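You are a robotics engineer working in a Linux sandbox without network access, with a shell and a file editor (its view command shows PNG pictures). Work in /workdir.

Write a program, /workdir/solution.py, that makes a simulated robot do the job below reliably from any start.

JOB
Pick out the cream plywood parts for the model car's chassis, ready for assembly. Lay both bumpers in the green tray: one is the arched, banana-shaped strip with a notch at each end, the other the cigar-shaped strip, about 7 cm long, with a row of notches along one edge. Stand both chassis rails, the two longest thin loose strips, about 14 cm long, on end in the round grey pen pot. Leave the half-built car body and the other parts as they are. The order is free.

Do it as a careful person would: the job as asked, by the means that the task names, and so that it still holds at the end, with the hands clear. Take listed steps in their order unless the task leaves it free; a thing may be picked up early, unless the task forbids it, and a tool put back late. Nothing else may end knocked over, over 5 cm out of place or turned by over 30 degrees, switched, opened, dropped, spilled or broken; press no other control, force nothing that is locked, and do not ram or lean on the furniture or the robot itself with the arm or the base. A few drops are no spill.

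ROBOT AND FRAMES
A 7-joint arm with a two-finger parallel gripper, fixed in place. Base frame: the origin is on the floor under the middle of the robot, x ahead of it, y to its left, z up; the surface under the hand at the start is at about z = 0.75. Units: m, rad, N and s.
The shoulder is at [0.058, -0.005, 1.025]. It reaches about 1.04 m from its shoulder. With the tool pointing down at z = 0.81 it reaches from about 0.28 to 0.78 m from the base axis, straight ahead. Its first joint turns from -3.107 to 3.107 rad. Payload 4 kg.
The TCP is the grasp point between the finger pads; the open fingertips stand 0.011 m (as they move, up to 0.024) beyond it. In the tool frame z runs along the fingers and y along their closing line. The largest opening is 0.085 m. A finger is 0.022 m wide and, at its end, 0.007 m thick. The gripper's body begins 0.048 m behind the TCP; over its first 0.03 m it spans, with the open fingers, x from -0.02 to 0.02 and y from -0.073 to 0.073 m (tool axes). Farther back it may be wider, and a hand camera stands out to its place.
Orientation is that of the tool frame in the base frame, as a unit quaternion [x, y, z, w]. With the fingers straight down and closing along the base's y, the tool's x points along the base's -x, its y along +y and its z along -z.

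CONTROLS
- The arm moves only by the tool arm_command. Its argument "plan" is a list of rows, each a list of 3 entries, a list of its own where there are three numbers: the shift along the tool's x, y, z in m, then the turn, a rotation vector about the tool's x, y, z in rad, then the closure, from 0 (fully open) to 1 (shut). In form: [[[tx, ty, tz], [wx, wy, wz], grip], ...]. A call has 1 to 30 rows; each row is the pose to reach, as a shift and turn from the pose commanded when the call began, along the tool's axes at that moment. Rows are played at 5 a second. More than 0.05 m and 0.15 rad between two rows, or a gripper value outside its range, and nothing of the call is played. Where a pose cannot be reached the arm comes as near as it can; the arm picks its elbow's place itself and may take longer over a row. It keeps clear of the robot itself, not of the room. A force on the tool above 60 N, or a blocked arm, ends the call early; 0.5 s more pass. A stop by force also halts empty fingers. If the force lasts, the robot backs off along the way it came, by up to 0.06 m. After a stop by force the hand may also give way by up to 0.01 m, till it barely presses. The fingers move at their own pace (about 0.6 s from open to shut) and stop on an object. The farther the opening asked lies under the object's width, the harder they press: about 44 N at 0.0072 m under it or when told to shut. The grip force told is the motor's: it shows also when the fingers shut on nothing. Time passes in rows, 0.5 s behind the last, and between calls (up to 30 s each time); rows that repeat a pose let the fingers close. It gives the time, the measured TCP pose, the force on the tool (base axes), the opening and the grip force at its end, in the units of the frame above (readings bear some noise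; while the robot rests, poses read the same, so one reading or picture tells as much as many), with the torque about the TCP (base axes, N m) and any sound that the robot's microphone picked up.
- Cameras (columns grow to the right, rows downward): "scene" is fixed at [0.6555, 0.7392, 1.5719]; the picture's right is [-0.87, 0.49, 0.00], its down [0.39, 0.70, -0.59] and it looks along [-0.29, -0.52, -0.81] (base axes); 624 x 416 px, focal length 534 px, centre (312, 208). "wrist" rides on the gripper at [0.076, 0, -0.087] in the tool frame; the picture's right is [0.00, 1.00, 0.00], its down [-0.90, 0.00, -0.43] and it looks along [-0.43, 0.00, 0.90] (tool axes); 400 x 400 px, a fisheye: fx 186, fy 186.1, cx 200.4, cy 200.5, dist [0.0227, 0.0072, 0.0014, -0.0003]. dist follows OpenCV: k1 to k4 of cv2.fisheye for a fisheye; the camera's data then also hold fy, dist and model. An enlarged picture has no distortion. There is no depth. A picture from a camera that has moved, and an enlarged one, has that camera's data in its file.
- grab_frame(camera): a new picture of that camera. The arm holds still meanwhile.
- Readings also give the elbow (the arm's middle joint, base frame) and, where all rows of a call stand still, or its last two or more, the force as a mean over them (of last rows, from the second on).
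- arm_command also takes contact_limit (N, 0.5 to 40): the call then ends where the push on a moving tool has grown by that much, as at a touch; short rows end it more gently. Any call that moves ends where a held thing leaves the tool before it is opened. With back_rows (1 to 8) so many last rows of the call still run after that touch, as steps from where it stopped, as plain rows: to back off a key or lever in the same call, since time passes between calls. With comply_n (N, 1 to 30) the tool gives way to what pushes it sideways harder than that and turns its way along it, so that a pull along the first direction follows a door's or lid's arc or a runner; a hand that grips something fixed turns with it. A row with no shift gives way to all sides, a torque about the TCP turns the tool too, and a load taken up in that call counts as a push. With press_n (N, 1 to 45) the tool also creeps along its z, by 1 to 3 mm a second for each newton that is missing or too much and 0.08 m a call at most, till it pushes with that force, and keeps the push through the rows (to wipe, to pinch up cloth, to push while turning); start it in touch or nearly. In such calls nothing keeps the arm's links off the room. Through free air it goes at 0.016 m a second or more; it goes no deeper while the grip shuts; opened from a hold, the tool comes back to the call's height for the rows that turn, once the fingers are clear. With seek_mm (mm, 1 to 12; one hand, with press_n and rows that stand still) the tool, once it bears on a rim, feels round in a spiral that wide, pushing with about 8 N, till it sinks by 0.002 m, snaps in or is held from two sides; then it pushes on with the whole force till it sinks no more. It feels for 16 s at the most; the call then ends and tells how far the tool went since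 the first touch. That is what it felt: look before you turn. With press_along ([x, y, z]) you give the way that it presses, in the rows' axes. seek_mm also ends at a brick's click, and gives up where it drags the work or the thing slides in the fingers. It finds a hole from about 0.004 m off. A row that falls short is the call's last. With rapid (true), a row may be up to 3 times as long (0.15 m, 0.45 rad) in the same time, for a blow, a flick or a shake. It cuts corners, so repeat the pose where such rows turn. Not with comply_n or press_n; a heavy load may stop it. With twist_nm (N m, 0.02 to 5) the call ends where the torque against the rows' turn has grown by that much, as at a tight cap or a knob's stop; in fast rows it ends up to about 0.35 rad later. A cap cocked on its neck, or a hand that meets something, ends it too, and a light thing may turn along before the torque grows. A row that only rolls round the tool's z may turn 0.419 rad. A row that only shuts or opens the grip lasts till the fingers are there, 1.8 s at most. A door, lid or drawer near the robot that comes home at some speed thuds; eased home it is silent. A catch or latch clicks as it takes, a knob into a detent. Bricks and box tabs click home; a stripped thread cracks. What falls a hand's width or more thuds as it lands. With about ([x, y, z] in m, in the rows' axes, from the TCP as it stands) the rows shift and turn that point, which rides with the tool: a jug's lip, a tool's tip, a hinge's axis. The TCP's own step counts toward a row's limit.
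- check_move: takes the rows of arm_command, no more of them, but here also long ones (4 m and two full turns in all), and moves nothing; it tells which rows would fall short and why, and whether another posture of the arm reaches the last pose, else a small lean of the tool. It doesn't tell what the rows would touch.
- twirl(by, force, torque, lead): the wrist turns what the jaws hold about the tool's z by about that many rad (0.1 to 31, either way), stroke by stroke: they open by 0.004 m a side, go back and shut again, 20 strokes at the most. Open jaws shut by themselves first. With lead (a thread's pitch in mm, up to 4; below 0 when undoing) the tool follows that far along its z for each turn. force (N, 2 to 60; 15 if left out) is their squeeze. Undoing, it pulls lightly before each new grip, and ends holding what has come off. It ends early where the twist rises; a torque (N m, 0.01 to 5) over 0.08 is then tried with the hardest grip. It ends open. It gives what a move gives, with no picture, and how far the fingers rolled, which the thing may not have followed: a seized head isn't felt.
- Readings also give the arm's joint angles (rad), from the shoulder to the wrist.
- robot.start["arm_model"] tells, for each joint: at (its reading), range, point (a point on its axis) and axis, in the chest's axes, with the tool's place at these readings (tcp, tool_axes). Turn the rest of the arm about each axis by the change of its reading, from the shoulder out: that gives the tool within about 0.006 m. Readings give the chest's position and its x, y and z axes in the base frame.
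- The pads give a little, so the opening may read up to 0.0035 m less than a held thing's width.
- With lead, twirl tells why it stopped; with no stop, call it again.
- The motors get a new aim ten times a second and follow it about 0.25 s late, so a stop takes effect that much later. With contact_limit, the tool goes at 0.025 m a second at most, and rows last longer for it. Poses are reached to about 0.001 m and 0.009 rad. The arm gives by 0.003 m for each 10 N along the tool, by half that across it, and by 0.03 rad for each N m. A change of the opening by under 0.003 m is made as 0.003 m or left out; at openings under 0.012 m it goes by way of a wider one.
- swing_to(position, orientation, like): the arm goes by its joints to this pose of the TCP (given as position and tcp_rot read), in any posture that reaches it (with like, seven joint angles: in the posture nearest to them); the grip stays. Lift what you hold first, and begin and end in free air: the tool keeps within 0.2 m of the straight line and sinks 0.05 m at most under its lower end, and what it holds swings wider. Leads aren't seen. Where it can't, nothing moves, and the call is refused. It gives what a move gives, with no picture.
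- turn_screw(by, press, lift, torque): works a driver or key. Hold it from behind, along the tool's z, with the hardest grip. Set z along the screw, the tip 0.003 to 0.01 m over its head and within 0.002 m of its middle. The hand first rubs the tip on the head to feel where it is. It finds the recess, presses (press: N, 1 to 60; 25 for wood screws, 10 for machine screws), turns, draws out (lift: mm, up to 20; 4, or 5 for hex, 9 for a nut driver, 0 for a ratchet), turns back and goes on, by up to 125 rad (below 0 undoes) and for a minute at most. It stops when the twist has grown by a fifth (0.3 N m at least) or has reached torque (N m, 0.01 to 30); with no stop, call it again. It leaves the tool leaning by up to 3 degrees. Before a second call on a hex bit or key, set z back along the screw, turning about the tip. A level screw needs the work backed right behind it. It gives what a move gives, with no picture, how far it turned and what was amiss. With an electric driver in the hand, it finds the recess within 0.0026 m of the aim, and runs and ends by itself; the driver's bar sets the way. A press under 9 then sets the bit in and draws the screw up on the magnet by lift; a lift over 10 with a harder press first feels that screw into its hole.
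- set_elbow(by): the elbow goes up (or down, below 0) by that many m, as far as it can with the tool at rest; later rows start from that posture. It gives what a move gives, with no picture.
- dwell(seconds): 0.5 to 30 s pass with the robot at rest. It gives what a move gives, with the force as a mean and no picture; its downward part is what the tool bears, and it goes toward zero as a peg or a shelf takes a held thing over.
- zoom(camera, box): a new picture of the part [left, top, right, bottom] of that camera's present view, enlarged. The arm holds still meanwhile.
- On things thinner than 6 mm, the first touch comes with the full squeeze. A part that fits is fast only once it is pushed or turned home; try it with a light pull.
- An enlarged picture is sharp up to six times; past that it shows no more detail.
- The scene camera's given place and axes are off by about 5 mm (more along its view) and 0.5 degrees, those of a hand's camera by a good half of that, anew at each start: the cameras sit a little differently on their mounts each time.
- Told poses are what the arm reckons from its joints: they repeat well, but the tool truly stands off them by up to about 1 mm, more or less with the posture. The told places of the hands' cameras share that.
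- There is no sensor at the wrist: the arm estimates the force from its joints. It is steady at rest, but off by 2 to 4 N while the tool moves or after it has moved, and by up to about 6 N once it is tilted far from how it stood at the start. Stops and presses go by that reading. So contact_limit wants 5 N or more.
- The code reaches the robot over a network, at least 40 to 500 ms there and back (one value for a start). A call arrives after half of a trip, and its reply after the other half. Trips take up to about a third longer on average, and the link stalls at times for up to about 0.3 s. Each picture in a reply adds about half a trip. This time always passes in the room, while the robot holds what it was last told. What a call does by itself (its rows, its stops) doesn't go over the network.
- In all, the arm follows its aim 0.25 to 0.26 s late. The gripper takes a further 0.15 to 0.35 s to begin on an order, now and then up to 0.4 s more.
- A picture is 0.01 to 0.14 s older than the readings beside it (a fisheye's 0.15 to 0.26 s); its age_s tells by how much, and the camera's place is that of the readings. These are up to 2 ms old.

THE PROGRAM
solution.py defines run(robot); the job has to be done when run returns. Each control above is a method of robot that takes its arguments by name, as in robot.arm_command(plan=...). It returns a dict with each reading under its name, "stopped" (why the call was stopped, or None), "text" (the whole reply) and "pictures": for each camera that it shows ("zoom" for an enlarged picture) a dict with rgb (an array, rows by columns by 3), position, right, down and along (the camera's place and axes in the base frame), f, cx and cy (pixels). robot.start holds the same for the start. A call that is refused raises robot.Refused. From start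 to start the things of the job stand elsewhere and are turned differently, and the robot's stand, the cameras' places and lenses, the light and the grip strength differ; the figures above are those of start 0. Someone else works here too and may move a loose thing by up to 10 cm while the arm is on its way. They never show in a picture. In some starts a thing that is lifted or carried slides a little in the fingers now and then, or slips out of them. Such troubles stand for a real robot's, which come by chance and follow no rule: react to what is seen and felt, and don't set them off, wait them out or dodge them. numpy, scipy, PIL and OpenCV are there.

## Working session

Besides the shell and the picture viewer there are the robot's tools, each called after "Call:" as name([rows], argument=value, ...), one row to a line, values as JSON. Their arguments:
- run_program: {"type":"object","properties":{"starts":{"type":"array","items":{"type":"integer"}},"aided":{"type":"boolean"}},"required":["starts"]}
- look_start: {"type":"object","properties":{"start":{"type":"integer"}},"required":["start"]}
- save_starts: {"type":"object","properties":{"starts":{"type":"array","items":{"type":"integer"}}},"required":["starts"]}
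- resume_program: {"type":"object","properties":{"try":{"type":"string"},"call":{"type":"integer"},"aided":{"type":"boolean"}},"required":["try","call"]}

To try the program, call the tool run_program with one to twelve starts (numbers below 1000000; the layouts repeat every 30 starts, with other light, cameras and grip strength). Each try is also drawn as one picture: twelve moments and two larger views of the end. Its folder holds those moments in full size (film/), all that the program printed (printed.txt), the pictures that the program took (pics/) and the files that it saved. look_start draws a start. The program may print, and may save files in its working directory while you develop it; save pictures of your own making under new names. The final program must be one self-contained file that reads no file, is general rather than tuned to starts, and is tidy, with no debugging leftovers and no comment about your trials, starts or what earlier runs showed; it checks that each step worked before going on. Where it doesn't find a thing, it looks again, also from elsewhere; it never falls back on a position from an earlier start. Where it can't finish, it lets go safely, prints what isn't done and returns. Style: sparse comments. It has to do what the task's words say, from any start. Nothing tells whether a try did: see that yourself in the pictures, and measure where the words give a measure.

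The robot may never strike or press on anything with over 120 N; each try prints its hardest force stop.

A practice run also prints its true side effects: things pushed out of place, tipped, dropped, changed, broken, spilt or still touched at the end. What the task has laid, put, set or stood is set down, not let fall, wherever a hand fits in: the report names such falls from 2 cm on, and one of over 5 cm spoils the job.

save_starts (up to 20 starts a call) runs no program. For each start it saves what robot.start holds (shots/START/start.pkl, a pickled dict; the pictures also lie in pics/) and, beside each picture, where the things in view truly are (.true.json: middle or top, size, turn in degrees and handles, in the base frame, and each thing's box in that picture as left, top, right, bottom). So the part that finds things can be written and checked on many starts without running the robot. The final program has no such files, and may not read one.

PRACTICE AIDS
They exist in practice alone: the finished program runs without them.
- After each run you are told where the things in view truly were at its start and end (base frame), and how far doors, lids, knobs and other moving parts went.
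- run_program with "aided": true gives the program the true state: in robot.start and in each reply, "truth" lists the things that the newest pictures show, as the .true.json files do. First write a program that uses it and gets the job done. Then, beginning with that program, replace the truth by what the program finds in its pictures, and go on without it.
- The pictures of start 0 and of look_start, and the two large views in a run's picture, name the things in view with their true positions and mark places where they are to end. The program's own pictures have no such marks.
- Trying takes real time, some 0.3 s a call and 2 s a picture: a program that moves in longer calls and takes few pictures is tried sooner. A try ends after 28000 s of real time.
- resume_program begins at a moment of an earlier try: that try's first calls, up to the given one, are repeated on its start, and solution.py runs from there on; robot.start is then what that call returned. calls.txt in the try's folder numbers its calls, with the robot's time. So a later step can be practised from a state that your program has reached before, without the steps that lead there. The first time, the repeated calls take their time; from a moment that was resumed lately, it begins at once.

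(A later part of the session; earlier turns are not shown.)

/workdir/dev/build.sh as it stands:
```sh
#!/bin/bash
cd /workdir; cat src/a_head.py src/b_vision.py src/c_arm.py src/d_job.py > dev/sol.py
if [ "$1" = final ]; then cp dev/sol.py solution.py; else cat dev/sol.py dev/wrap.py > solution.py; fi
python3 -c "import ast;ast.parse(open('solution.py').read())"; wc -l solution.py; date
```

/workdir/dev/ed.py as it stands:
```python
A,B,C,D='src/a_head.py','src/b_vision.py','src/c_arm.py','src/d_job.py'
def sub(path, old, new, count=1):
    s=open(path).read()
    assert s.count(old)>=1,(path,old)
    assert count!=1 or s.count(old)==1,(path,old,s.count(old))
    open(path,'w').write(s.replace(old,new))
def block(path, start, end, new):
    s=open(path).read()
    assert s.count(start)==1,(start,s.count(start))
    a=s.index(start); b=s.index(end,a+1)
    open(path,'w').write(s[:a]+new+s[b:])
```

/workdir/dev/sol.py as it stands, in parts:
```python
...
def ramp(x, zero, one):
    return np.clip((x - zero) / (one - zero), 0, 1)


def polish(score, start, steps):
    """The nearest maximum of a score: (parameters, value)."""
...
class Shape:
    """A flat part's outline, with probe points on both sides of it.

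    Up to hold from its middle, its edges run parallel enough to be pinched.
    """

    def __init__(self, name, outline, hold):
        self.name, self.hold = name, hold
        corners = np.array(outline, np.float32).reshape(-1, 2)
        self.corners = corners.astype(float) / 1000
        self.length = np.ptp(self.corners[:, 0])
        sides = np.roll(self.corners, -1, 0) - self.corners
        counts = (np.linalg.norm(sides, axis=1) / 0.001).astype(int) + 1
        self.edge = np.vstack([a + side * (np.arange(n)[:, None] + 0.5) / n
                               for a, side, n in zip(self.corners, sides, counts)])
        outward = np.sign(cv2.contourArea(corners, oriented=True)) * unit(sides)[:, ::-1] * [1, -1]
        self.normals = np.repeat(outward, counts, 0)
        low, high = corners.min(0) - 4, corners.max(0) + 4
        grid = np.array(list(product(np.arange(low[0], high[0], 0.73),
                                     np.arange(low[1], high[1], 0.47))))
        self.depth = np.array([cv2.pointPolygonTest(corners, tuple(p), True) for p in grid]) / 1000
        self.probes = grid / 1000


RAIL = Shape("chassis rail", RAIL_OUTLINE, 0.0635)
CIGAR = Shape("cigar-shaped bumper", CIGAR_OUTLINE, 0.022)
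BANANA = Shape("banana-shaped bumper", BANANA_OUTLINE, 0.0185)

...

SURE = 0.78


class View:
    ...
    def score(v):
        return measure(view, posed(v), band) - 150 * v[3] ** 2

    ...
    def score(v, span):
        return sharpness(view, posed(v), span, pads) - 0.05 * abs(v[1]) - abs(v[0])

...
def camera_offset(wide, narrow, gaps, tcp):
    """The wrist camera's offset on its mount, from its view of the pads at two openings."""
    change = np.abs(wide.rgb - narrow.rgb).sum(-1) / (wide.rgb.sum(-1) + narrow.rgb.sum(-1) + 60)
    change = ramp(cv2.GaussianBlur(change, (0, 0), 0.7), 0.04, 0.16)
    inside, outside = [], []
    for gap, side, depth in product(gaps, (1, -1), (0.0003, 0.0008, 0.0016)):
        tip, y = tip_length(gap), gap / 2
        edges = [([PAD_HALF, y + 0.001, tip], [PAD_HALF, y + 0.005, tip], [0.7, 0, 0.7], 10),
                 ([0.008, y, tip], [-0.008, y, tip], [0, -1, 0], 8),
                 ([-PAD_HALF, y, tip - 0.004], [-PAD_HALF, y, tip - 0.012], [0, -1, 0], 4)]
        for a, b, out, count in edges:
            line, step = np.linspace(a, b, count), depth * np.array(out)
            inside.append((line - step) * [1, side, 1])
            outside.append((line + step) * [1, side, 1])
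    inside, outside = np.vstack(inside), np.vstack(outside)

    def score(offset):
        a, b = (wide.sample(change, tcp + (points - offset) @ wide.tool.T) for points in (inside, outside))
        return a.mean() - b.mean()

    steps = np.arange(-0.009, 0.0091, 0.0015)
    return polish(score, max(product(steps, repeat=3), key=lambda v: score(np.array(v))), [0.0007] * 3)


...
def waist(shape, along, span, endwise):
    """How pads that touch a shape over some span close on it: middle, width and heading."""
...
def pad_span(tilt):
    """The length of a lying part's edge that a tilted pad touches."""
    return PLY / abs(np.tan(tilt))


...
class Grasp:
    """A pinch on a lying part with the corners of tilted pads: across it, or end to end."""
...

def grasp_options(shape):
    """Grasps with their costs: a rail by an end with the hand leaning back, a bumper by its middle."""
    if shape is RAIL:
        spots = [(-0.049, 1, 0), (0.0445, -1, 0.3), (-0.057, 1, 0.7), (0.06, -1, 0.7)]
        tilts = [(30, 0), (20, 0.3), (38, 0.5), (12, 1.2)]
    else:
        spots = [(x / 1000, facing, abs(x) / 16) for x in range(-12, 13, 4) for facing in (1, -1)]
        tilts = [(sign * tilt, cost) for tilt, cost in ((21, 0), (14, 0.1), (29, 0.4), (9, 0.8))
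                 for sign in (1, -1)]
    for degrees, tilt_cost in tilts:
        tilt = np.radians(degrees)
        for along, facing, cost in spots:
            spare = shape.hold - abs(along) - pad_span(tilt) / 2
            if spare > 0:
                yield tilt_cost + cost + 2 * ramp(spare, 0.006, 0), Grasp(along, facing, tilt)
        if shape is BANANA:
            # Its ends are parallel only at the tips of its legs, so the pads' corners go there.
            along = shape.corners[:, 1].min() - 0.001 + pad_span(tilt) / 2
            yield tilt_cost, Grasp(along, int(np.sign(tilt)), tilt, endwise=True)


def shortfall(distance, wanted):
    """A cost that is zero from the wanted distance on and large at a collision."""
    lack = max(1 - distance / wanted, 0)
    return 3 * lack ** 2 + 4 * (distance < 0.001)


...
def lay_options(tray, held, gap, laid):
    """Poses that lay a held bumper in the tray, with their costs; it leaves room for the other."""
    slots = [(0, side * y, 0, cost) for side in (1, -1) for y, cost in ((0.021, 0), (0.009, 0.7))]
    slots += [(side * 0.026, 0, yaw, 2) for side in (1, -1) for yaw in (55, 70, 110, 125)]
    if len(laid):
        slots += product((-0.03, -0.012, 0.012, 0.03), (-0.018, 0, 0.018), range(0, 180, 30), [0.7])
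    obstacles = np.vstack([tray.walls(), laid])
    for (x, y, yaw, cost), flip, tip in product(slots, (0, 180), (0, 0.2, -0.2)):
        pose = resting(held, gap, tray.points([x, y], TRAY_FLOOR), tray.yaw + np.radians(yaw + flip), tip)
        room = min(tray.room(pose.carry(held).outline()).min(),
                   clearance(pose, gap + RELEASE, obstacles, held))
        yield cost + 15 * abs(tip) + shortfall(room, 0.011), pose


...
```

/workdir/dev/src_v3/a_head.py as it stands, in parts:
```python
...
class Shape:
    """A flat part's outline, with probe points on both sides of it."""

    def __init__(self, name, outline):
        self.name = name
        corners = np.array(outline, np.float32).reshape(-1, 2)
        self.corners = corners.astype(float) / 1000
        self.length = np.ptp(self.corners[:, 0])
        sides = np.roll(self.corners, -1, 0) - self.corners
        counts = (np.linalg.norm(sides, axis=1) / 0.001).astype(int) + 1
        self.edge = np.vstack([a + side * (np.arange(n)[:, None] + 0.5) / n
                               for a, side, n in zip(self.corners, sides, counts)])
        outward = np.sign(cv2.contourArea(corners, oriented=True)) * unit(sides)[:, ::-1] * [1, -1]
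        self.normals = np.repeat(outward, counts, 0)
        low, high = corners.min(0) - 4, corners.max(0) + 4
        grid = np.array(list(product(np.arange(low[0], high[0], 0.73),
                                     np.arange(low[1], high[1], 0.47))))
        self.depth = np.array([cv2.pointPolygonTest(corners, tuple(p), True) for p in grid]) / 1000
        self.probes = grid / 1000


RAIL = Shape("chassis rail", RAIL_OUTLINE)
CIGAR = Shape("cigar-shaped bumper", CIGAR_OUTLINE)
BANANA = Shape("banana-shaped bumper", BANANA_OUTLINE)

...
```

View /workdir/dev/o.png

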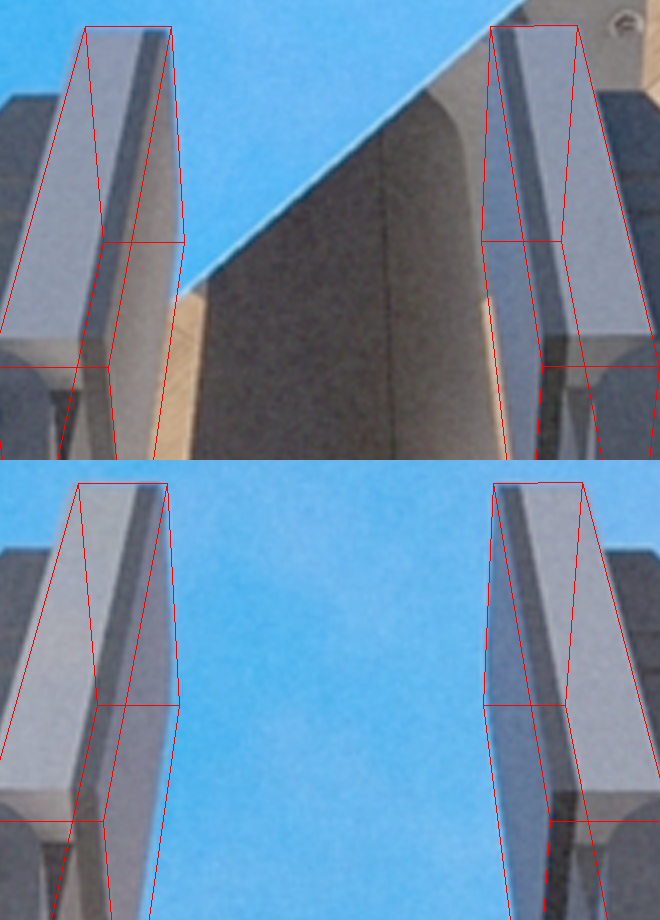

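```bash
cd /workdir; python - <<'EOF'
import sys; sys.path.insert(0,'dev')
from ed import *
sub(A,'''    """A flat part's outline, with probe points on both sides of it.

    Up to hold from its middle, its edges run parallel enough to be pinched.
    """

    def __init__(self, name, outline, hold):
        self.name, self.hold = name, hold
''','''    """A flat part's outline, with probe points on both sides of it."""

    def __init__(self, name, outline):
        self.name = name
''')
sub(A,'RAIL_OUTLINE, 0.0635)','RAIL_OUTLINE)')
sub(A,'CIGAR_OUTLINE, 0.022)','CIGAR_OUTLINE)')
sub(A,'BANANA_OUTLINE, 0.0185)','BANANA_OUTLINE)')
block(D,'def grasp_options(','def shortfall(','''def grasp_options(shape):
    """Grasps with their costs, each where the part doesn't widen under the pads' rising edges."""
    if shape is RAIL:
        for degrees, cost in ((30, 0), (20, 0.3), (38, 0.5), (12, 1.2)):
            tilt = np.radians(degrees)
            yield cost, Grasp(-0.0495 + pad_span(tilt) / 2, 1, tilt)
            yield cost + 0.3, Grasp(0.0445 - pad_span(tilt) / 2, -1, tilt)
        return
    straight = 0.0185 if shape is BANANA else 0.022
    for (degrees, cost), sign in product(((21, 0), (14, 0.1), (29, 0.4), (9, 0.8)), (1, -1)):
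        tilt = sign * np.radians(degrees)
        for along, facing in product(np.linspace(-0.012, 0.012, 7), (1, -1)):
            spare = straight - abs(along) - pad_span(tilt) / 2
            if spare > 0:
                yield cost + 60 * abs(along) + 2 * ramp(spare, 0.006, 0), Grasp(along, facing, tilt)
        if shape is BANANA:
            yield cost, Grasp(-0.008 + pad_span(tilt) / 2, sign, tilt, endwise=True)


''')
sub(D,'''    slots = [(0, side * y, 0, cost) for side in (1, -1) for y, cost in ((0.021, 0), (0.009, 0.7))]
''','''    slots = [(0, side * (0.021 if gap > 0.04 or len(laid) else 0.008), 0, 0) for side in (1, -1)]
''')
sub(D,'yield cost + 15 * abs(tip) + shortfall(room, 0.011), pose','yield cost + 15 * abs(tip) + shortfall(room, 0.01), pose')
sub(B,'''    return polish(score, max(product(steps, repeat=3), key=lambda v: score(np.array(v))), [0.0007] * 3)
''','''    start = max(product(steps, repeat=3), key=lambda v: score(np.array(v)))
    offset, value = polish(score, start, [0.0007] * 3)
    return offset - PAD_SEEN_SHORT, value
''')
sub(B,'SURE = 0.78\n','SURE = 0.78\nPAD_SEEN_SHORT = np.array([0.002, 0.0, 0.0011])  # from the pads\' visible tips to where they touch\n')
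EOF
dev/build.sh; python - <<'EOF'
import sys; sys.path.insert(0,'/workdir/dev')
from sol import *
for sh in (RAIL,BANANA):
  for c,g in grasp_options(sh):
    if sh is RAIL or g.endwise: print(sh.name,round(c,2),g, waist(sh,g.along,pad_span(g.tilt),g.endwise))
EOF
```

```text
1639 solution.py
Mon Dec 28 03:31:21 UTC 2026
chassis rail 0 Grasp(along=np.float64(-0.04690192378864669), facing=1, tilt=np.float64(0.5235987755982988), endwise=False) (array([-4.69019238e-02, -7.49999881e-05]), np.float64(0.012850000023841858), np.float64(0.0))
chassis rail 0.3 Grasp(along=np.float64(0.04190192378864668), facing=-1, tilt=np.float64(0.5235987755982988), endwise=False) (array([ 4.19019238e-02, -2.27272511e-06]), np.float64(0.01299545454978943), np.float64(0.0))
chassis rail 0.3 Grasp(along=np.float64(-0.04537878387081807), facing=1, tilt=np.float64(0.3490658503988659), endwise=False) (array([-4.53787839e-02, -7.49999881e-05]), np.float64(0.012850000023841858), np.float64(0.0))
chassis rail 0.6 Grasp(along=np.float64(0.040378783870818065), facing=-1, tilt=np.float64(0.3490658503988659), endwise=False) (array([ 4.03787839e-02, -2.27272511e-06]), np.float64(0.01299545454978943), np.float64(0.0))
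chassis rail 0.5 Grasp(along=np.float64(-0.047580087551710386), facing=1, tilt=np.float64(0.6632251157578453), endwise=False) (array([-4.75800876e-02, -7.49999881e-05]), np.float64(0.012850000023841858), np.float64(0.0))
chassis rail 0.8 Grasp(along=np.float64(0.04258008755171038), facing=-1, tilt=np.float64(0.6632251157578453), endwise=False) (array([ 4.25800876e-02, -2.27272511e-06]), np.float64(0.01299545454978943), np.float64(0.0))
chassis rail 1.2 Grasp(along=np.float64(-0.04244305483578232), facing=1, tilt=np.float64(0.20943951023931956), endwise=False) (array([-4.24430548e-02, -7.49999881e-05]), np.float64(0.012850000023841858), np.float64(0.0))
chassis rail 1.5 Grasp(along=np.float64(0.037443054835782315), facing=-1, tilt=np.float64(0.20943951023931956), endwise=False) (array([ 3.74430548e-02, -2.27272511e-06]), np.float64(0.01299545454978943), np.float64(0.0))
banana-shaped bumper 0 Grasp(along=np.float64(-0.004092366402959298), facing=1, tilt=np.float64(0.3665191429188092), endwise=True) (array([-2.77777513e-05, -4.09236640e-03]), np.float64(0.06272222248713176), np.float64(1.5707963267948966))
banana-shaped bumper 0 Grasp(along=np.float64(-0.004092366402959298), facing=-1, tilt=np.float64(-0.3665191429188092), endwise=True) (array([-2.77777513e-05, -4.09236640e-03]), np.float64(0.06272222248713176), np.float64(1.5707963267948966))
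banana-shaped bumper 0.1 Grasp(along=np.float64(-0.0019838285996962328), facing=1, tilt=np.float64(0.24434609527920614), endwise=True) (array([-2.77777513e-05, -1.98382860e-03]), np.float64(0.06272222248713176), np.float64(1.5707963267948966))
banana-shaped bumper 0.1 Grasp(along=np.float64(-0.0019838285996962328), facing=-1, tilt=np.float64(-0.24434609527920614), endwise=True) (array([-2.77777513e-05, -1.98382860e-03]), np.float64(0.06272222248713176), np.float64(1.5707963267948966))
banana-shaped bumper 0.4 Grasp(along=np.float64(-0.005293928367092865), facing=1, tilt=np.float64(0.5061454830783556), endwise=True) (array([-2.77777513e-05, -5.29392837e-03]), np.float64(0.06272222248713176), np.float64(1.5707963267948966))
banana-shaped bumper 0.4 Grasp(along=np.float64(-0.005293928367092865), facing=-1, tilt=np.float64(-0.5061454830783556), endwise=True) (array([-2.77777513e-05, -5.29392837e-03]), np.float64(0.06272222248713176), np.float64(1.5707963267948966))
banana-shaped bumper 0.8 Grasp(along=np.float64(0.0014706272720125656), facing=1, tilt=np.float64(0.15707963267948966), endwise=True) (array([-2.77777513e-05,  1.47062727e-03]), np.float64(0.06272222248713176), np.float64(1.5707963267948966))
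banana-shaped bumper 0.8 Grasp(along=np.float64(0.0014706272720125656), facing=-1, tilt=np.float64(-0.15707963267948966), endwise=True) (array([-2.77777513e-05,  1.47062727e-03]), np.float64(0.06272222248713176), np.float64(1.5707963267948966))
```

Call:
run_program(starts=[4,14,13,16,17,18,23,24,27,28,29,26], aided=true)

```text
start 4: the program ran to its end; ended at 393 s after 190 calls; force stops 0; side effects: none; picture: runs/024_start4/film.png
truly, at the start (base frame, m): front bumper middle [0.577, 0.403, 0.751], turned 33.0 degrees; parts tray top [0.619, 0.212, 0.751], turned -93.0 degrees; rear bumper middle [0.571, 0.444, 0.751], turned -4.0 degrees; chassis rail middle [0.413, 0.225, 0.751], turned -69.0 degrees; pen pot middle [0.348, 0.453, 0.799], turned -169.0 degrees; chassis rail middle [0.453, 0.377, 0.751], turned 44.0 degrees; parts tray middle [0.619, 0.212, 0.758], turned -93.0 degrees; side panel middle [0.562, 0.549, 0.807], turned 63.0 degrees; spoked wheel middle [0.697, 0.369, 0.751], turned 51.0 degrees; dashboard middle [0.583, 0.5, 0.751], turned -64.0 degrees; windscreen frame middle [0.542, 0.568, 0.789], turned 153.0 degrees; seat side middle [0.684, 0.435, 0.751], turned -23.0 degrees; console rib middle [0.601, 0.516, 0.751], turned -54.0 degrees; floor plate middle [0.704, 0.423, 0.754], turned -78.0 degrees; hub disc middle [0.636, 0.497, 0.751], turned 15.0 degrees; wing mirror middle [0.668, 0.47, 0.751], turned -71.0 degrees
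truly, at the end (base frame, m): front bumper middle [0.626, 0.212, 0.753], turned 86.0 degrees; parts tray top [0.619, 0.212, 0.751], turned -93.0 degrees; rear bumper middle [0.595, 0.213, 0.753], turned 86.0 degrees; chassis rail middle [0.352, 0.441, 0.812], turned 164.0 degrees; pen pot middle [0.348, 0.453, 0.799], turned -169.0 degrees; chassis rail middle [0.345, 0.459, 0.81], turned -34.0 degrees; parts tray middle [0.619, 0.212, 0.758], turned -93.0 degrees; spoked wheel middle [0.697, 0.369, 0.751], turned 51.0 degrees; floor plate middle [0.704, 0.423, 0.754], turned -78.0 degrees; seat side middle [0.684, 0.435, 0.751], turned -23.0 degrees; spoked wheel middle [0.731, 0.405, 0.751], turned 55.0 degrees; wing mirror middle [0.668, 0.47, 0.751], turned -71.0 degrees; dashboard middle [0.583, 0.5, 0.751], turned -64.0 degrees; spoked wheel middle [0.727, 0.445, 0.751], turned 39.0 degrees; spoked wheel middle [0.756, 0.432, 0.751], turned 1.0 degrees; hub disc middle [0.636, 0.497, 0.751], turned 15.0 degrees
#190 Both bumpers lie in the tray and both rails stand in the pot.
#190 cpu 172

start 14: the program ran to its end; ended at 489 s after 199 calls; force stops 0; side effects: none; picture: runs/024_start14/film.png
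truly, at the start (base frame, m): front bumper middle [0.577, 0.403, 0.751], turned 33.0 degrees; parts tray top [0.533, 0.266, 0.751], turned -26.0 degrees; rear bumper middle [0.571, 0.444, 0.751], turned -4.0 degrees; chassis rail middle [0.783, 0.038, 0.751], turned 64.0 degrees; pen pot middle [0.377, 0.444, 0.799], turned -87.0 degrees; chassis rail middle [0.156, 0.386, 0.751], turned 155.0 degrees; parts tray middle [0.533, 0.266, 0.758], turned -26.0 degrees; spoked wheel middle [0.697, 0.369, 0.751], turned 51.0 degrees; side panel middle [0.562, 0.549, 0.807], turned 63.0 degrees; seat side middle [0.684, 0.435, 0.751], turned -23.0 degrees; dashboard middle [0.583, 0.5, 0.751], turned -64.0 degrees; floor plate middle [0.704, 0.423, 0.754], turned -78.0 degrees; wing mirror middle [0.668, 0.47, 0.751], turned -71.0 degrees; spoked wheel middle [0.731, 0.405, 0.751], turned 55.0 degrees; console rib middle [0.601, 0.516, 0.751], turned -54.0 degrees; hub disc middle [0.636, 0.497, 0.751], turned 15.0 degrees
truly, at the end (base frame, m): front bumper middle [0.53, 0.259, 0.753], turned -27.0 degrees; parts tray top [0.533, 0.266, 0.751], turned -26.0 degrees; rear bumper middle [0.541, 0.284, 0.753], turned -25.0 degrees; chassis rail middle [0.4, 0.436, 0.819], turned 136.0 degrees; pen pot middle [0.378, 0.444, 0.799], turned -87.0 degrees; chassis rail middle [0.372, 0.447, 0.81], turned -46.0 degrees; parts tray middle [0.533, 0.266, 0.758], turned -26.0 degrees; spoked wheel middle [0.697, 0.369, 0.751], turned 51.0 degrees; dashboard middle [0.583, 0.5, 0.751], turned -64.0 degrees; seat side middle [0.684, 0.435, 0.751], turned -23.0 degrees; side panel middle [0.562, 0.549, 0.807], turned 63.0 degrees; floor plate middle [0.704, 0.423, 0.754],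 turned -78.0 degrees; console rib middle [0.601, 0.516, 0.751], turned -54.0 degrees; wing mirror middle [0.668, 0.47, 0.751], turned -71.0 degrees; hub disc middle [0.636, 0.497, 0.751], turned 15.0 degrees; spoked wheel middle [0.731, 0.405, 0.751], turned 55.0 degrees
#199 Both bumpers lie in the tray and both rails stand in the pot.
#199 cpu 182

start 13: the program ran to its end; ended at 343 s after 177 calls; force stops 0; side effects: none; picture: runs/024_start13/film.png
truly, at the start (base frame, m): front bumper middle [0.542, 0.439, 0.751], turned 33.0 degrees; parts tray top [0.623, 0.241, 0.751], turned -78.0 degrees; rear bumper middle [0.535, 0.479, 0.751], turned -4.0 degrees; chassis rail middle [0.413, 0.324, 0.751], turned -4.0 degrees; pen pot middle [0.347, 0.46, 0.799], turned 69.0 degrees; chassis rail middle [0.172, 0.611, 0.751], turned 35.0 degrees; side panel middle [0.527, 0.584, 0.807], turned 63.0 degrees
truly, at the end (base frame, m): front bumper middle [0.631, 0.243, 0.753], turned 100.0 degrees; parts tray top [0.623, 0.241, 0.751], turned -78.0 degrees; rear bumper middle [0.604, 0.236, 0.753], turned 101.0 degrees; chassis rail middle [0.329, 0.48, 0.82], turned -21.0 degrees; pen pot middle [0.347, 0.46, 0.799], turned 69.0 degrees; chassis rail middle [0.351, 0.465, 0.81], turned -123.0 degrees; parts tray middle [0.623, 0.241, 0.758], turned -78.0 degrees; spoked wheel middle [0.662, 0.405, 0.751], turned 51.0 degrees; spoked wheel middle [0.696, 0.44, 0.751], turned 55.0 degrees; floor plate middle [0.669, 0.458, 0.754], turned -78.0 degrees; seat side middle [0.649, 0.471, 0.751], turned -23.0 degrees; spoked wheel middle [0.692, 0.481, 0.751], turned 39.0 degrees; wing mirror middle [0.633, 0.506, 0.751], turned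 -71.0 degrees; spoked wheel middle [0.72, 0.467, 0.751], turned 1.0 degrees; plywood sheet middle [0.856, 0.241, 0.751], turned 37.0 degrees; hub disc middle [0.863, 0.291, 0.751], turned 37.0 degrees
#177 Both bumpers lie in the tray and both rails stand in the pot.
#177 cpu 115

start 16: the program ran to its end; ended at 398 s after 177 calls; force stops 0; side effects: none; picture: runs/024_start16/film.png
truly, at the start (base frame, m): front bumper middle [0.542, 0.439, 0.751], turned 33.0 degrees; parts tray top [0.497, 0.315, 0.751], turned -150.0 degrees; rear bumper middle [0.535, 0.479, 0.751], turned -4.0 degrees; chassis rail middle [0.592, 0.218, 0.751], turned 5.0 degrees; pen pot middle [0.22, 0.62, 0.799], turned -36.0 degrees; chassis rail middle [0.235, 0.367, 0.751], turned 167.0 degrees
truly, at the end (base frame, m): front bumper middle [0.493, 0.322, 0.753], turned 30.0 degrees; parts tray top [0.497, 0.315, 0.751], turned -150.0 degrees; rear bumper middle [0.509, 0.297, 0.753], turned 29.0 degrees; chassis rail middle [0.207, 0.641, 0.82], turned -34.0 degrees; pen pot middle [0.22, 0.619, 0.799], turned -36.0 degrees; chassis rail middle [0.227, 0.621, 0.81], turned -145.0 degrees; parts tray middle [0.497, 0.315, 0.758], turned -150.0 degrees; spoked wheel middle [0.662, 0.405, 0.751], turned 51.0 degrees; dashboard middle [0.548, 0.536, 0.751], turned -64.0 degrees; side panel middle [0.527, 0.584, 0.807], turned 63.0 degrees; seat side middle [0.649, 0.471, 0.751], turned -23.0 degrees; floor plate middle [0.669, 0.458, 0.754], turned -78.0 degrees; console rib middle [0.566, 0.551, 0.751], turned -54.0 degrees; wing mirror middle [0.633, 0.506, 0.751], turned -71.0 degrees; hub disc middle [0.601, 0.533, 0.751], turned 15.0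 degrees; spoked wheel middle [0.696, 0.44, 0.751], turned 55.0 degrees
#177 Both bumpers lie in the tray and both rails stand in the pot.
#177 cpu 139

start 17: the program ran to its end; ended at 364 s after 177 calls; force stops 0; side effects: none; picture: runs/024_start17/film.png
truly, at the start (base frame, m): front bumper middle [0.542, 0.439, 0.751], turned 33.0 degrees; parts tray top [0.624, 0.306, 0.751], turned -109.0 degrees; rear bumper middle [0.535, 0.479, 0.751], turned -4.0 degrees; chassis rail middle [0.519, 0.195, 0.751], turned 91.0 degrees; pen pot middle [0.281, 0.557, 0.799], turned -103.0 degrees; chassis rail middle [0.13, 0.603, 0.751], turned -91.0 degrees; parts tray middle [0.624, 0.306, 0.758], turned -109.0 degrees
truly, at the end (base frame, m): front bumper middle [0.631, 0.304, 0.753], turned 71.0 degrees; parts tray top [0.624, 0.306, 0.751], turned -109.0 degrees; rear bumper middle [0.597, 0.314, 0.753], turned 71.0 degrees; chassis rail middle [0.296, 0.536, 0.82], turned 156.0 degrees; pen pot middle [0.281, 0.557, 0.799], turned -103.0 degrees; chassis rail middle [0.276, 0.564, 0.81], turned 177.0 degrees; parts tray middle [0.624, 0.306, 0.758], turned -109.0 degrees; wood chip middle [0.568, 0.39, 0.751], turned -57.0 degrees; knock-out middle [0.656, 0.397, 0.751], turned 51.0 degrees; knock-out middle [0.652, 0.406, 0.751], turned 51.0 degrees; spoked wheel middle [0.662, 0.405, 0.751], turned 51.0 degrees; floor plate middle [0.669, 0.458, 0.754], turned -78.0 degrees; seat side middle [0.649, 0.471, 0.751], turned -23.0 degrees; spoked wheel middle [0.696, 0.44, 0.751], turned 55.0 degrees; wing mirror middle [0.633, 0.506, 0.751], turned -71.0 degrees; spoked wheel middle [0.692, 0.481, 0.751], turned 39.0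 degrees
#177 Both bumpers lie in the tray and both rails stand in the pot.
#177 cpu 134

start 18: the program ran to its end; ended at 1882 s after 533 calls; force stops 0; side effects: rail on the floor; picture: runs/024_start18/film.png
truly, at the start (base frame, m): front bumper middle [0.643, -0.123, 0.751], turned -12.0 degrees; parts tray top [0.557, -0.362, 0.751], turned -167.0 degrees; rear bumper middle [0.667, -0.09, 0.751], turned -49.0 degrees; chassis rail middle [0.356, -0.359, 0.751], turned -152.0 degrees; pen pot middle [0.565, 0.049, 0.799], turned 30.0 degrees; chassis rail middle [0.495, 0.228, 0.751], turned 67.0 degrees
truly, at the end (base frame, m): front bumper middle [0.559, -0.37, 0.753], turned 13.0 degrees; parts tray top [0.557, -0.362, 0.751], turned -167.0 degrees; rear bumper middle [0.552, -0.343, 0.753], turned 14.0 degrees; chassis rail middle [0.567, 0.055, 0.81], turned -101.0 degrees; pen pot middle [0.565, 0.049, 0.799], turned 30.0 degrees; parts tray middle [0.557, -0.362, 0.758], turned -167.0 degrees; spoked wheel middle [0.704, -0.232, 0.751], turned 6.0 degrees; spoked wheel middle [0.753, -0.232, 0.751], turned 10.0 degrees; floor plate middle [0.747, -0.199, 0.754], turned -123.0 degrees; seat side middle [0.742, -0.176, 0.751], turned -68.0 degrees; plywood sheet middle [0.725, -0.485, 0.751], turned -8.0 degrees; hub disc middle [0.766, -0.455, 0.751], turned -8.0 degrees; spoked wheel middle [0.789, -0.23, 0.751], turned -44.0 degrees; spoked wheel middle [0.779, -0.2, 0.751], turned -6.0 degrees; wing mirror middle [0.755, -0.14, 0.751], turned -116.0 degrees; hub disc middle [0.751, -0.098, 0.751], turned -30.0 degrees
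#168 chassis rail: the part slipped out of the fingers
#281 chassis rail: not found
#404 chassis rail: not found
#525 chassis rail: not found
#533 Not seen in place: chassis rail
#533 cpu 1342

start 23: the program ran to its end; ended at 393 s after 190 calls; force stops 0; side effects: none; picture: runs/024_start23/film.png
truly, at the start (base frame, m): front bumper middle [0.643, -0.173, 0.751], turned -12.0 degrees; parts tray top [0.514, -0.444, 0.751], turned 2.0 degrees; rear bumper middle [0.667, -0.14, 0.751], turned -49.0 degrees; chassis rail middle [0.359, -0.315, 0.751], turned 171.0 degrees; pen pot middle [0.563, 0.01, 0.799], turned -116.0 degrees; chassis rail middle [0.364, -0.143, 0.751], turned -101.0 degrees
truly, at the end (base frame, m): front bumper middle [0.515, -0.453, 0.753], turned 1.0 degrees; parts tray top [0.514, -0.444, 0.751], turned 2.0 degrees; rear bumper middle [0.515, -0.427, 0.753], turned -176.0 degrees; chassis rail middle [0.567, 0.014, 0.81], turned -120.0 degrees; pen pot middle [0.563, 0.01, 0.799], turned -116.0 degrees; chassis rail middle [0.567, -0.014, 0.819], turned -106.0 degrees; parts tray middle [0.514, -0.444, 0.758], turned 2.0 degrees; spoked wheel middle [0.704, -0.282, 0.751], turned 6.0 degrees; plywood sheet middle [0.725, -0.535, 0.751], turned -8.0 degrees; spoked wheel middle [0.753, -0.282, 0.751], turned 10.0 degrees; floor plate middle [0.747, -0.249, 0.754], turned -123.0 degrees; hub disc middle [0.766, -0.505, 0.751], turned -8.0 degrees; seat side middle [0.742, -0.226, 0.751], turned -68.0 degrees; spoked wheel middle [0.789, -0.28, 0.751], turned -44.0 degrees; spoked wheel middle [0.779, -0.25, 0.751], turned -6.0 degrees; wing mirror middle [0.755, -0.19, 0.751], turned -116.0 degrees
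#100 banana-shaped bumper: the part slipped out of the fingers
#190 Both bumpers lie in the tray and both rails stand in the pot.
#190 cpu 150

start 24: the program ran to its end; ended at 371 s after 183 calls; force stops 0; side effects: none; picture: runs/024_start24/film.png
truly, at the start (base frame, m): front bumper middle [0.577, 0.403, 0.751], turned 33.0 degrees; parts tray top [0.671, 0.141, 0.751], turned 41.0 degrees; rear bumper middle [0.571, 0.443, 0.751], turned -4.0 degrees; chassis rail middle [0.498, 0.157, 0.751], turned 100.0 degrees; pen pot middle [0.469, 0.375, 0.799], turned -56.0 degrees; chassis rail middle [0.22, 0.576, 0.751], turned -129.0 degrees; side panel middle [0.562, 0.548, 0.807], turned 63.0 degrees
truly, at the end (base frame, m): front bumper middle [0.675, 0.135, 0.753], turned 39.0 degrees; parts tray top [0.671, 0.141, 0.751], turned 41.0 degrees; rear bumper middle [0.658, 0.155, 0.753], turned 41.0 degrees; chassis rail middle [0.474, 0.373, 0.81], turned 140.0 degrees; pen pot middle [0.468, 0.375, 0.799], turned -56.0 degrees; chassis rail middle [0.467, 0.363, 0.812], turned 145.0 degrees; parts tray middle [0.671, 0.141, 0.758], turned 41.0 degrees; spoked wheel middle [0.697, 0.369, 0.751], turned 51.0 degrees; plywood sheet middle [0.891, 0.205, 0.751], turned 37.0 degrees; spoked wheel middle [0.732, 0.404, 0.751], turned 55.0 degrees; floor plate middle [0.704, 0.423, 0.754], turned -78.0 degrees; seat side middle [0.684, 0.435, 0.751], turned -23.0 degrees; hub disc middle [0.898, 0.255, 0.751], turned 37.0 degrees; spoked wheel middle [0.756, 0.431, 0.751], turned 1.0 degrees; spoked wheel middle [0.727, 0.445, 0.751], turned 39.0 degrees; wing mirror middle [0.668, 0.47, 0.751], turned -71.0 degrees
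#183 Both bumpers lie in the tray and both rails stand in the pot.
#183 cpu 138

start 27: the program ran to its end; ended at 332 s after 171 calls; force stops 0; side effects: none; picture: runs/024_start27/film.png
truly, at the start (base frame, m): front bumper middle [0.577, 0.403, 0.751], turned 33.0 degrees; parts tray top [0.541, 0.257, 0.751], turned 6.0 degrees; rear bumper middle [0.571, 0.444, 0.751], turned -4.0 degrees; chassis rail middle [0.661, -0.002, 0.751], turned 58.0 degrees; pen pot middle [0.317, 0.495, 0.799], turned -137.0 degrees; chassis rail middle [0.174, 0.358, 0.751], turned 175.0 degrees
truly, at the end (base frame, m): front bumper middle [0.538, 0.265, 0.753], turned 7.0 degrees; parts tray top [0.541, 0.257, 0.751], turned 6.0 degrees; rear bumper middle [0.542, 0.237, 0.753], turned 5.0 degrees; chassis rail middle [0.338, 0.486, 0.819], turned 133.0 degrees; pen pot middle [0.316, 0.495, 0.799], turned -137.0 degrees; chassis rail middle [0.294, 0.505, 0.819], turned -49.0 degrees; parts tray middle [0.541, 0.257, 0.758], turned 6.0 degrees; spoked wheel middle [0.697, 0.369, 0.751], turned 51.0 degrees; dashboard middle [0.583, 0.5, 0.751], turned -64.0 degrees; seat side middle [0.684, 0.435, 0.751], turned -23.0 degrees; side panel middle [0.562, 0.549, 0.807], turned 63.0 degrees; floor plate middle [0.704, 0.423, 0.754], turned -78.0 degrees; console rib middle [0.601, 0.516, 0.751], turned -54.0 degrees; wing mirror middle [0.668, 0.47, 0.751], turned -71.0 degrees; spoked wheel middle [0.731, 0.405, 0.751], turned 55.0 degrees; hub disc middle [0.636, 0.497, 0.751], turned 15.0 degrees
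#171 Both bumpers lie in the tray and both rails stand in the pot.
#171 cpu 128

start 28: the program ran to its end; ended at 386 s after 175 calls; force stops 0; side effects: none; picture: runs/024_start28/film.png
truly, at the start (base frame, m): front bumper middle [0.542, 0.439, 0.751], turned 33.0 degrees; parts tray top [0.67, 0.133, 0.751], turned -74.0 degrees; rear bumper middle [0.535, 0.479, 0.751], turned -4.0 degrees; chassis rail middle [0.483, 0.148, 0.751], turned 109.0 degrees; pen pot middle [0.261, 0.533, 0.799], turned 111.0 degrees; chassis rail middle [0.311, 0.27, 0.751], turned 104.0 degrees; parts tray middle [0.67, 0.133, 0.758], turned -74.0 degrees
truly, at the end (base frame, m): front bumper middle [0.678, 0.136, 0.753], turned -75.0 degrees; parts tray top [0.67, 0.133, 0.751], turned -74.0 degrees; rear bumper middle [0.646, 0.126, 0.753], turned 106.0 degrees; chassis rail middle [0.248, 0.556, 0.82], turned -35.0 degrees; pen pot middle [0.261, 0.533, 0.799], turned 111.0 degrees; chassis rail middle [0.265, 0.527, 0.81], turned 158.0 degrees; parts tray middle [0.67, 0.133, 0.758], turned -74.0 degrees; plywood sheet middle [0.856, 0.241, 0.751], turned 37.0 degrees; spoked wheel middle [0.662, 0.405, 0.751], turned 51.0 degrees; hub disc middle [0.863, 0.291, 0.751], turned 37.0 degrees; spoked wheel middle [0.696, 0.44, 0.751], turned 55.0 degrees; floor plate middle [0.669, 0.458, 0.754], turned -78.0 degrees; seat side middle [0.649, 0.471, 0.751], turned -23.0 degrees; display base middle [0.962, 0.036, 0.756], turned -45.0 degrees; spoked wheel middle [0.72, 0.467, 0.751], turned 1.0 degrees; spoked wheel middle [0.692, 0.481, 0.751], turned 39.0 degrees
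#175 Both bumpers lie in the tray and both rails stand in the pot.
#175 cpu 139

start 29: the program ran to its end; ended at 376 s after 177 calls; force stops 0; side effects: none; picture: runs/024_start29/film.png
truly, at the start (base frame, m): front bumper middle [0.643, -0.123, 0.751], turned -12.0 degrees; parts tray top [0.544, -0.445, 0.751], turned -43.0 degrees; rear bumper middle [0.667, -0.09, 0.751], turned -49.0 degrees; chassis rail middle [0.604, -0.276, 0.751], turned -15.0 degrees; pen pot middle [0.515, 0.087, 0.799], turned -112.0 degrees; chassis rail middle [0.427, -0.047, 0.751], turned -73.0 degrees
truly, at the end (base frame, m): front bumper middle [0.55, -0.439, 0.753], turned -45.0 degrees; parts tray top [0.544, -0.445, 0.751], turned -43.0 degrees; rear bumper middle [0.529, -0.461, 0.753], turned -43.0 degrees; chassis rail middle [0.514, 0.093, 0.81], turned -80.0 degrees; pen pot middle [0.514, 0.087, 0.799], turned -112.0 degrees; chassis rail middle [0.531, 0.085, 0.815], turned -35.0 degrees; parts tray middle [0.544, -0.445, 0.758], turned -43.0 degrees; plywood sheet middle [0.725, -0.485, 0.751], turned -8.0 degrees; spoked wheel middle [0.704, -0.232, 0.751], turned 6.0 degrees; hub disc middle [0.766, -0.454, 0.751], turned -8.0 degrees; spoked wheel middle [0.753, -0.231, 0.751], turned 10.0 degrees; floor plate middle [0.747, -0.199, 0.754], turned -123.0 degrees; seat side middle [0.742, -0.176, 0.751], turned -68.0 degrees; display base middle [0.655, -0.705, 0.756], turned -90.0 degrees; spoked wheel middle [0.789, -0.23, 0.751], turned -44.0 degrees; spoked wheel middle [0.779, -0.199, 0.751], turned -6.0 degrees
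#177 Both bumpers lie in the tray and both rails stand in the pot.
#177 cpu 159

start 26: the program ran to its end; ended at 461 s after 197 calls; force stops 0; side effects: none; picture: runs/024_start26/film.png
truly, at the start (base frame, m): front bumper middle [0.577, 0.474, 0.751], turned 33.0 degrees; parts tray top [0.643, 0.297, 0.751], turned 5.0 degrees; rear bumper middle [0.571, 0.514, 0.751], turned -4.0 degrees; chassis rail middle [0.561, 0.101, 0.751], turned 56.0 degrees; pen pot middle [0.234, 0.697, 0.799], turned -136.0 degrees; chassis rail middle [0.427, 0.361, 0.751], turned 150.0 degrees
truly, at the end (base frame, m): front bumper middle [0.653, 0.318, 0.753], turned -10.0 degrees; parts tray top [0.645, 0.294, 0.751], turned 8.0 degrees; rear bumper middle [0.647, 0.274, 0.753], turned 8.0 degrees; chassis rail middle [0.23, 0.701, 0.81], turned 150.0 degrees; pen pot middle [0.234, 0.696, 0.799], turned -136.0 degrees; chassis rail middle [0.243, 0.692, 0.811], turned -155.0 degrees; parts tray middle [0.645, 0.294, 0.758], turned 8.0 degrees; spoked wheel middle [0.697, 0.44, 0.751], turned 51.0 degrees; floor plate middle [0.704, 0.494, 0.754], turned -78.0 degrees; spoked wheel middle [0.731, 0.475, 0.751], turned 55.0 degrees; seat side middle [0.684, 0.506, 0.751], turned -23.0 degrees; wing mirror middle [0.668, 0.541, 0.751], turned -71.0 degrees; spoked wheel middle [0.727, 0.516, 0.751], turned 39.0 degrees; spoked wheel middle [0.756, 0.502, 0.751], turned 1.0 degrees; dashboard middle [0.583, 0.571, 0.751], turned -64.0 degrees; hub disc middle [0.636, 0.568, 0.751], turned 15.0 degrees
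#43 cigar-shaped bumper: the part slipped out of the fingers
#68 cigar-shaped bumper: the part slipped out of the fingers
#197 Both bumpers lie in the tray and both rails stand in the pot.
#197 cpu 151
```

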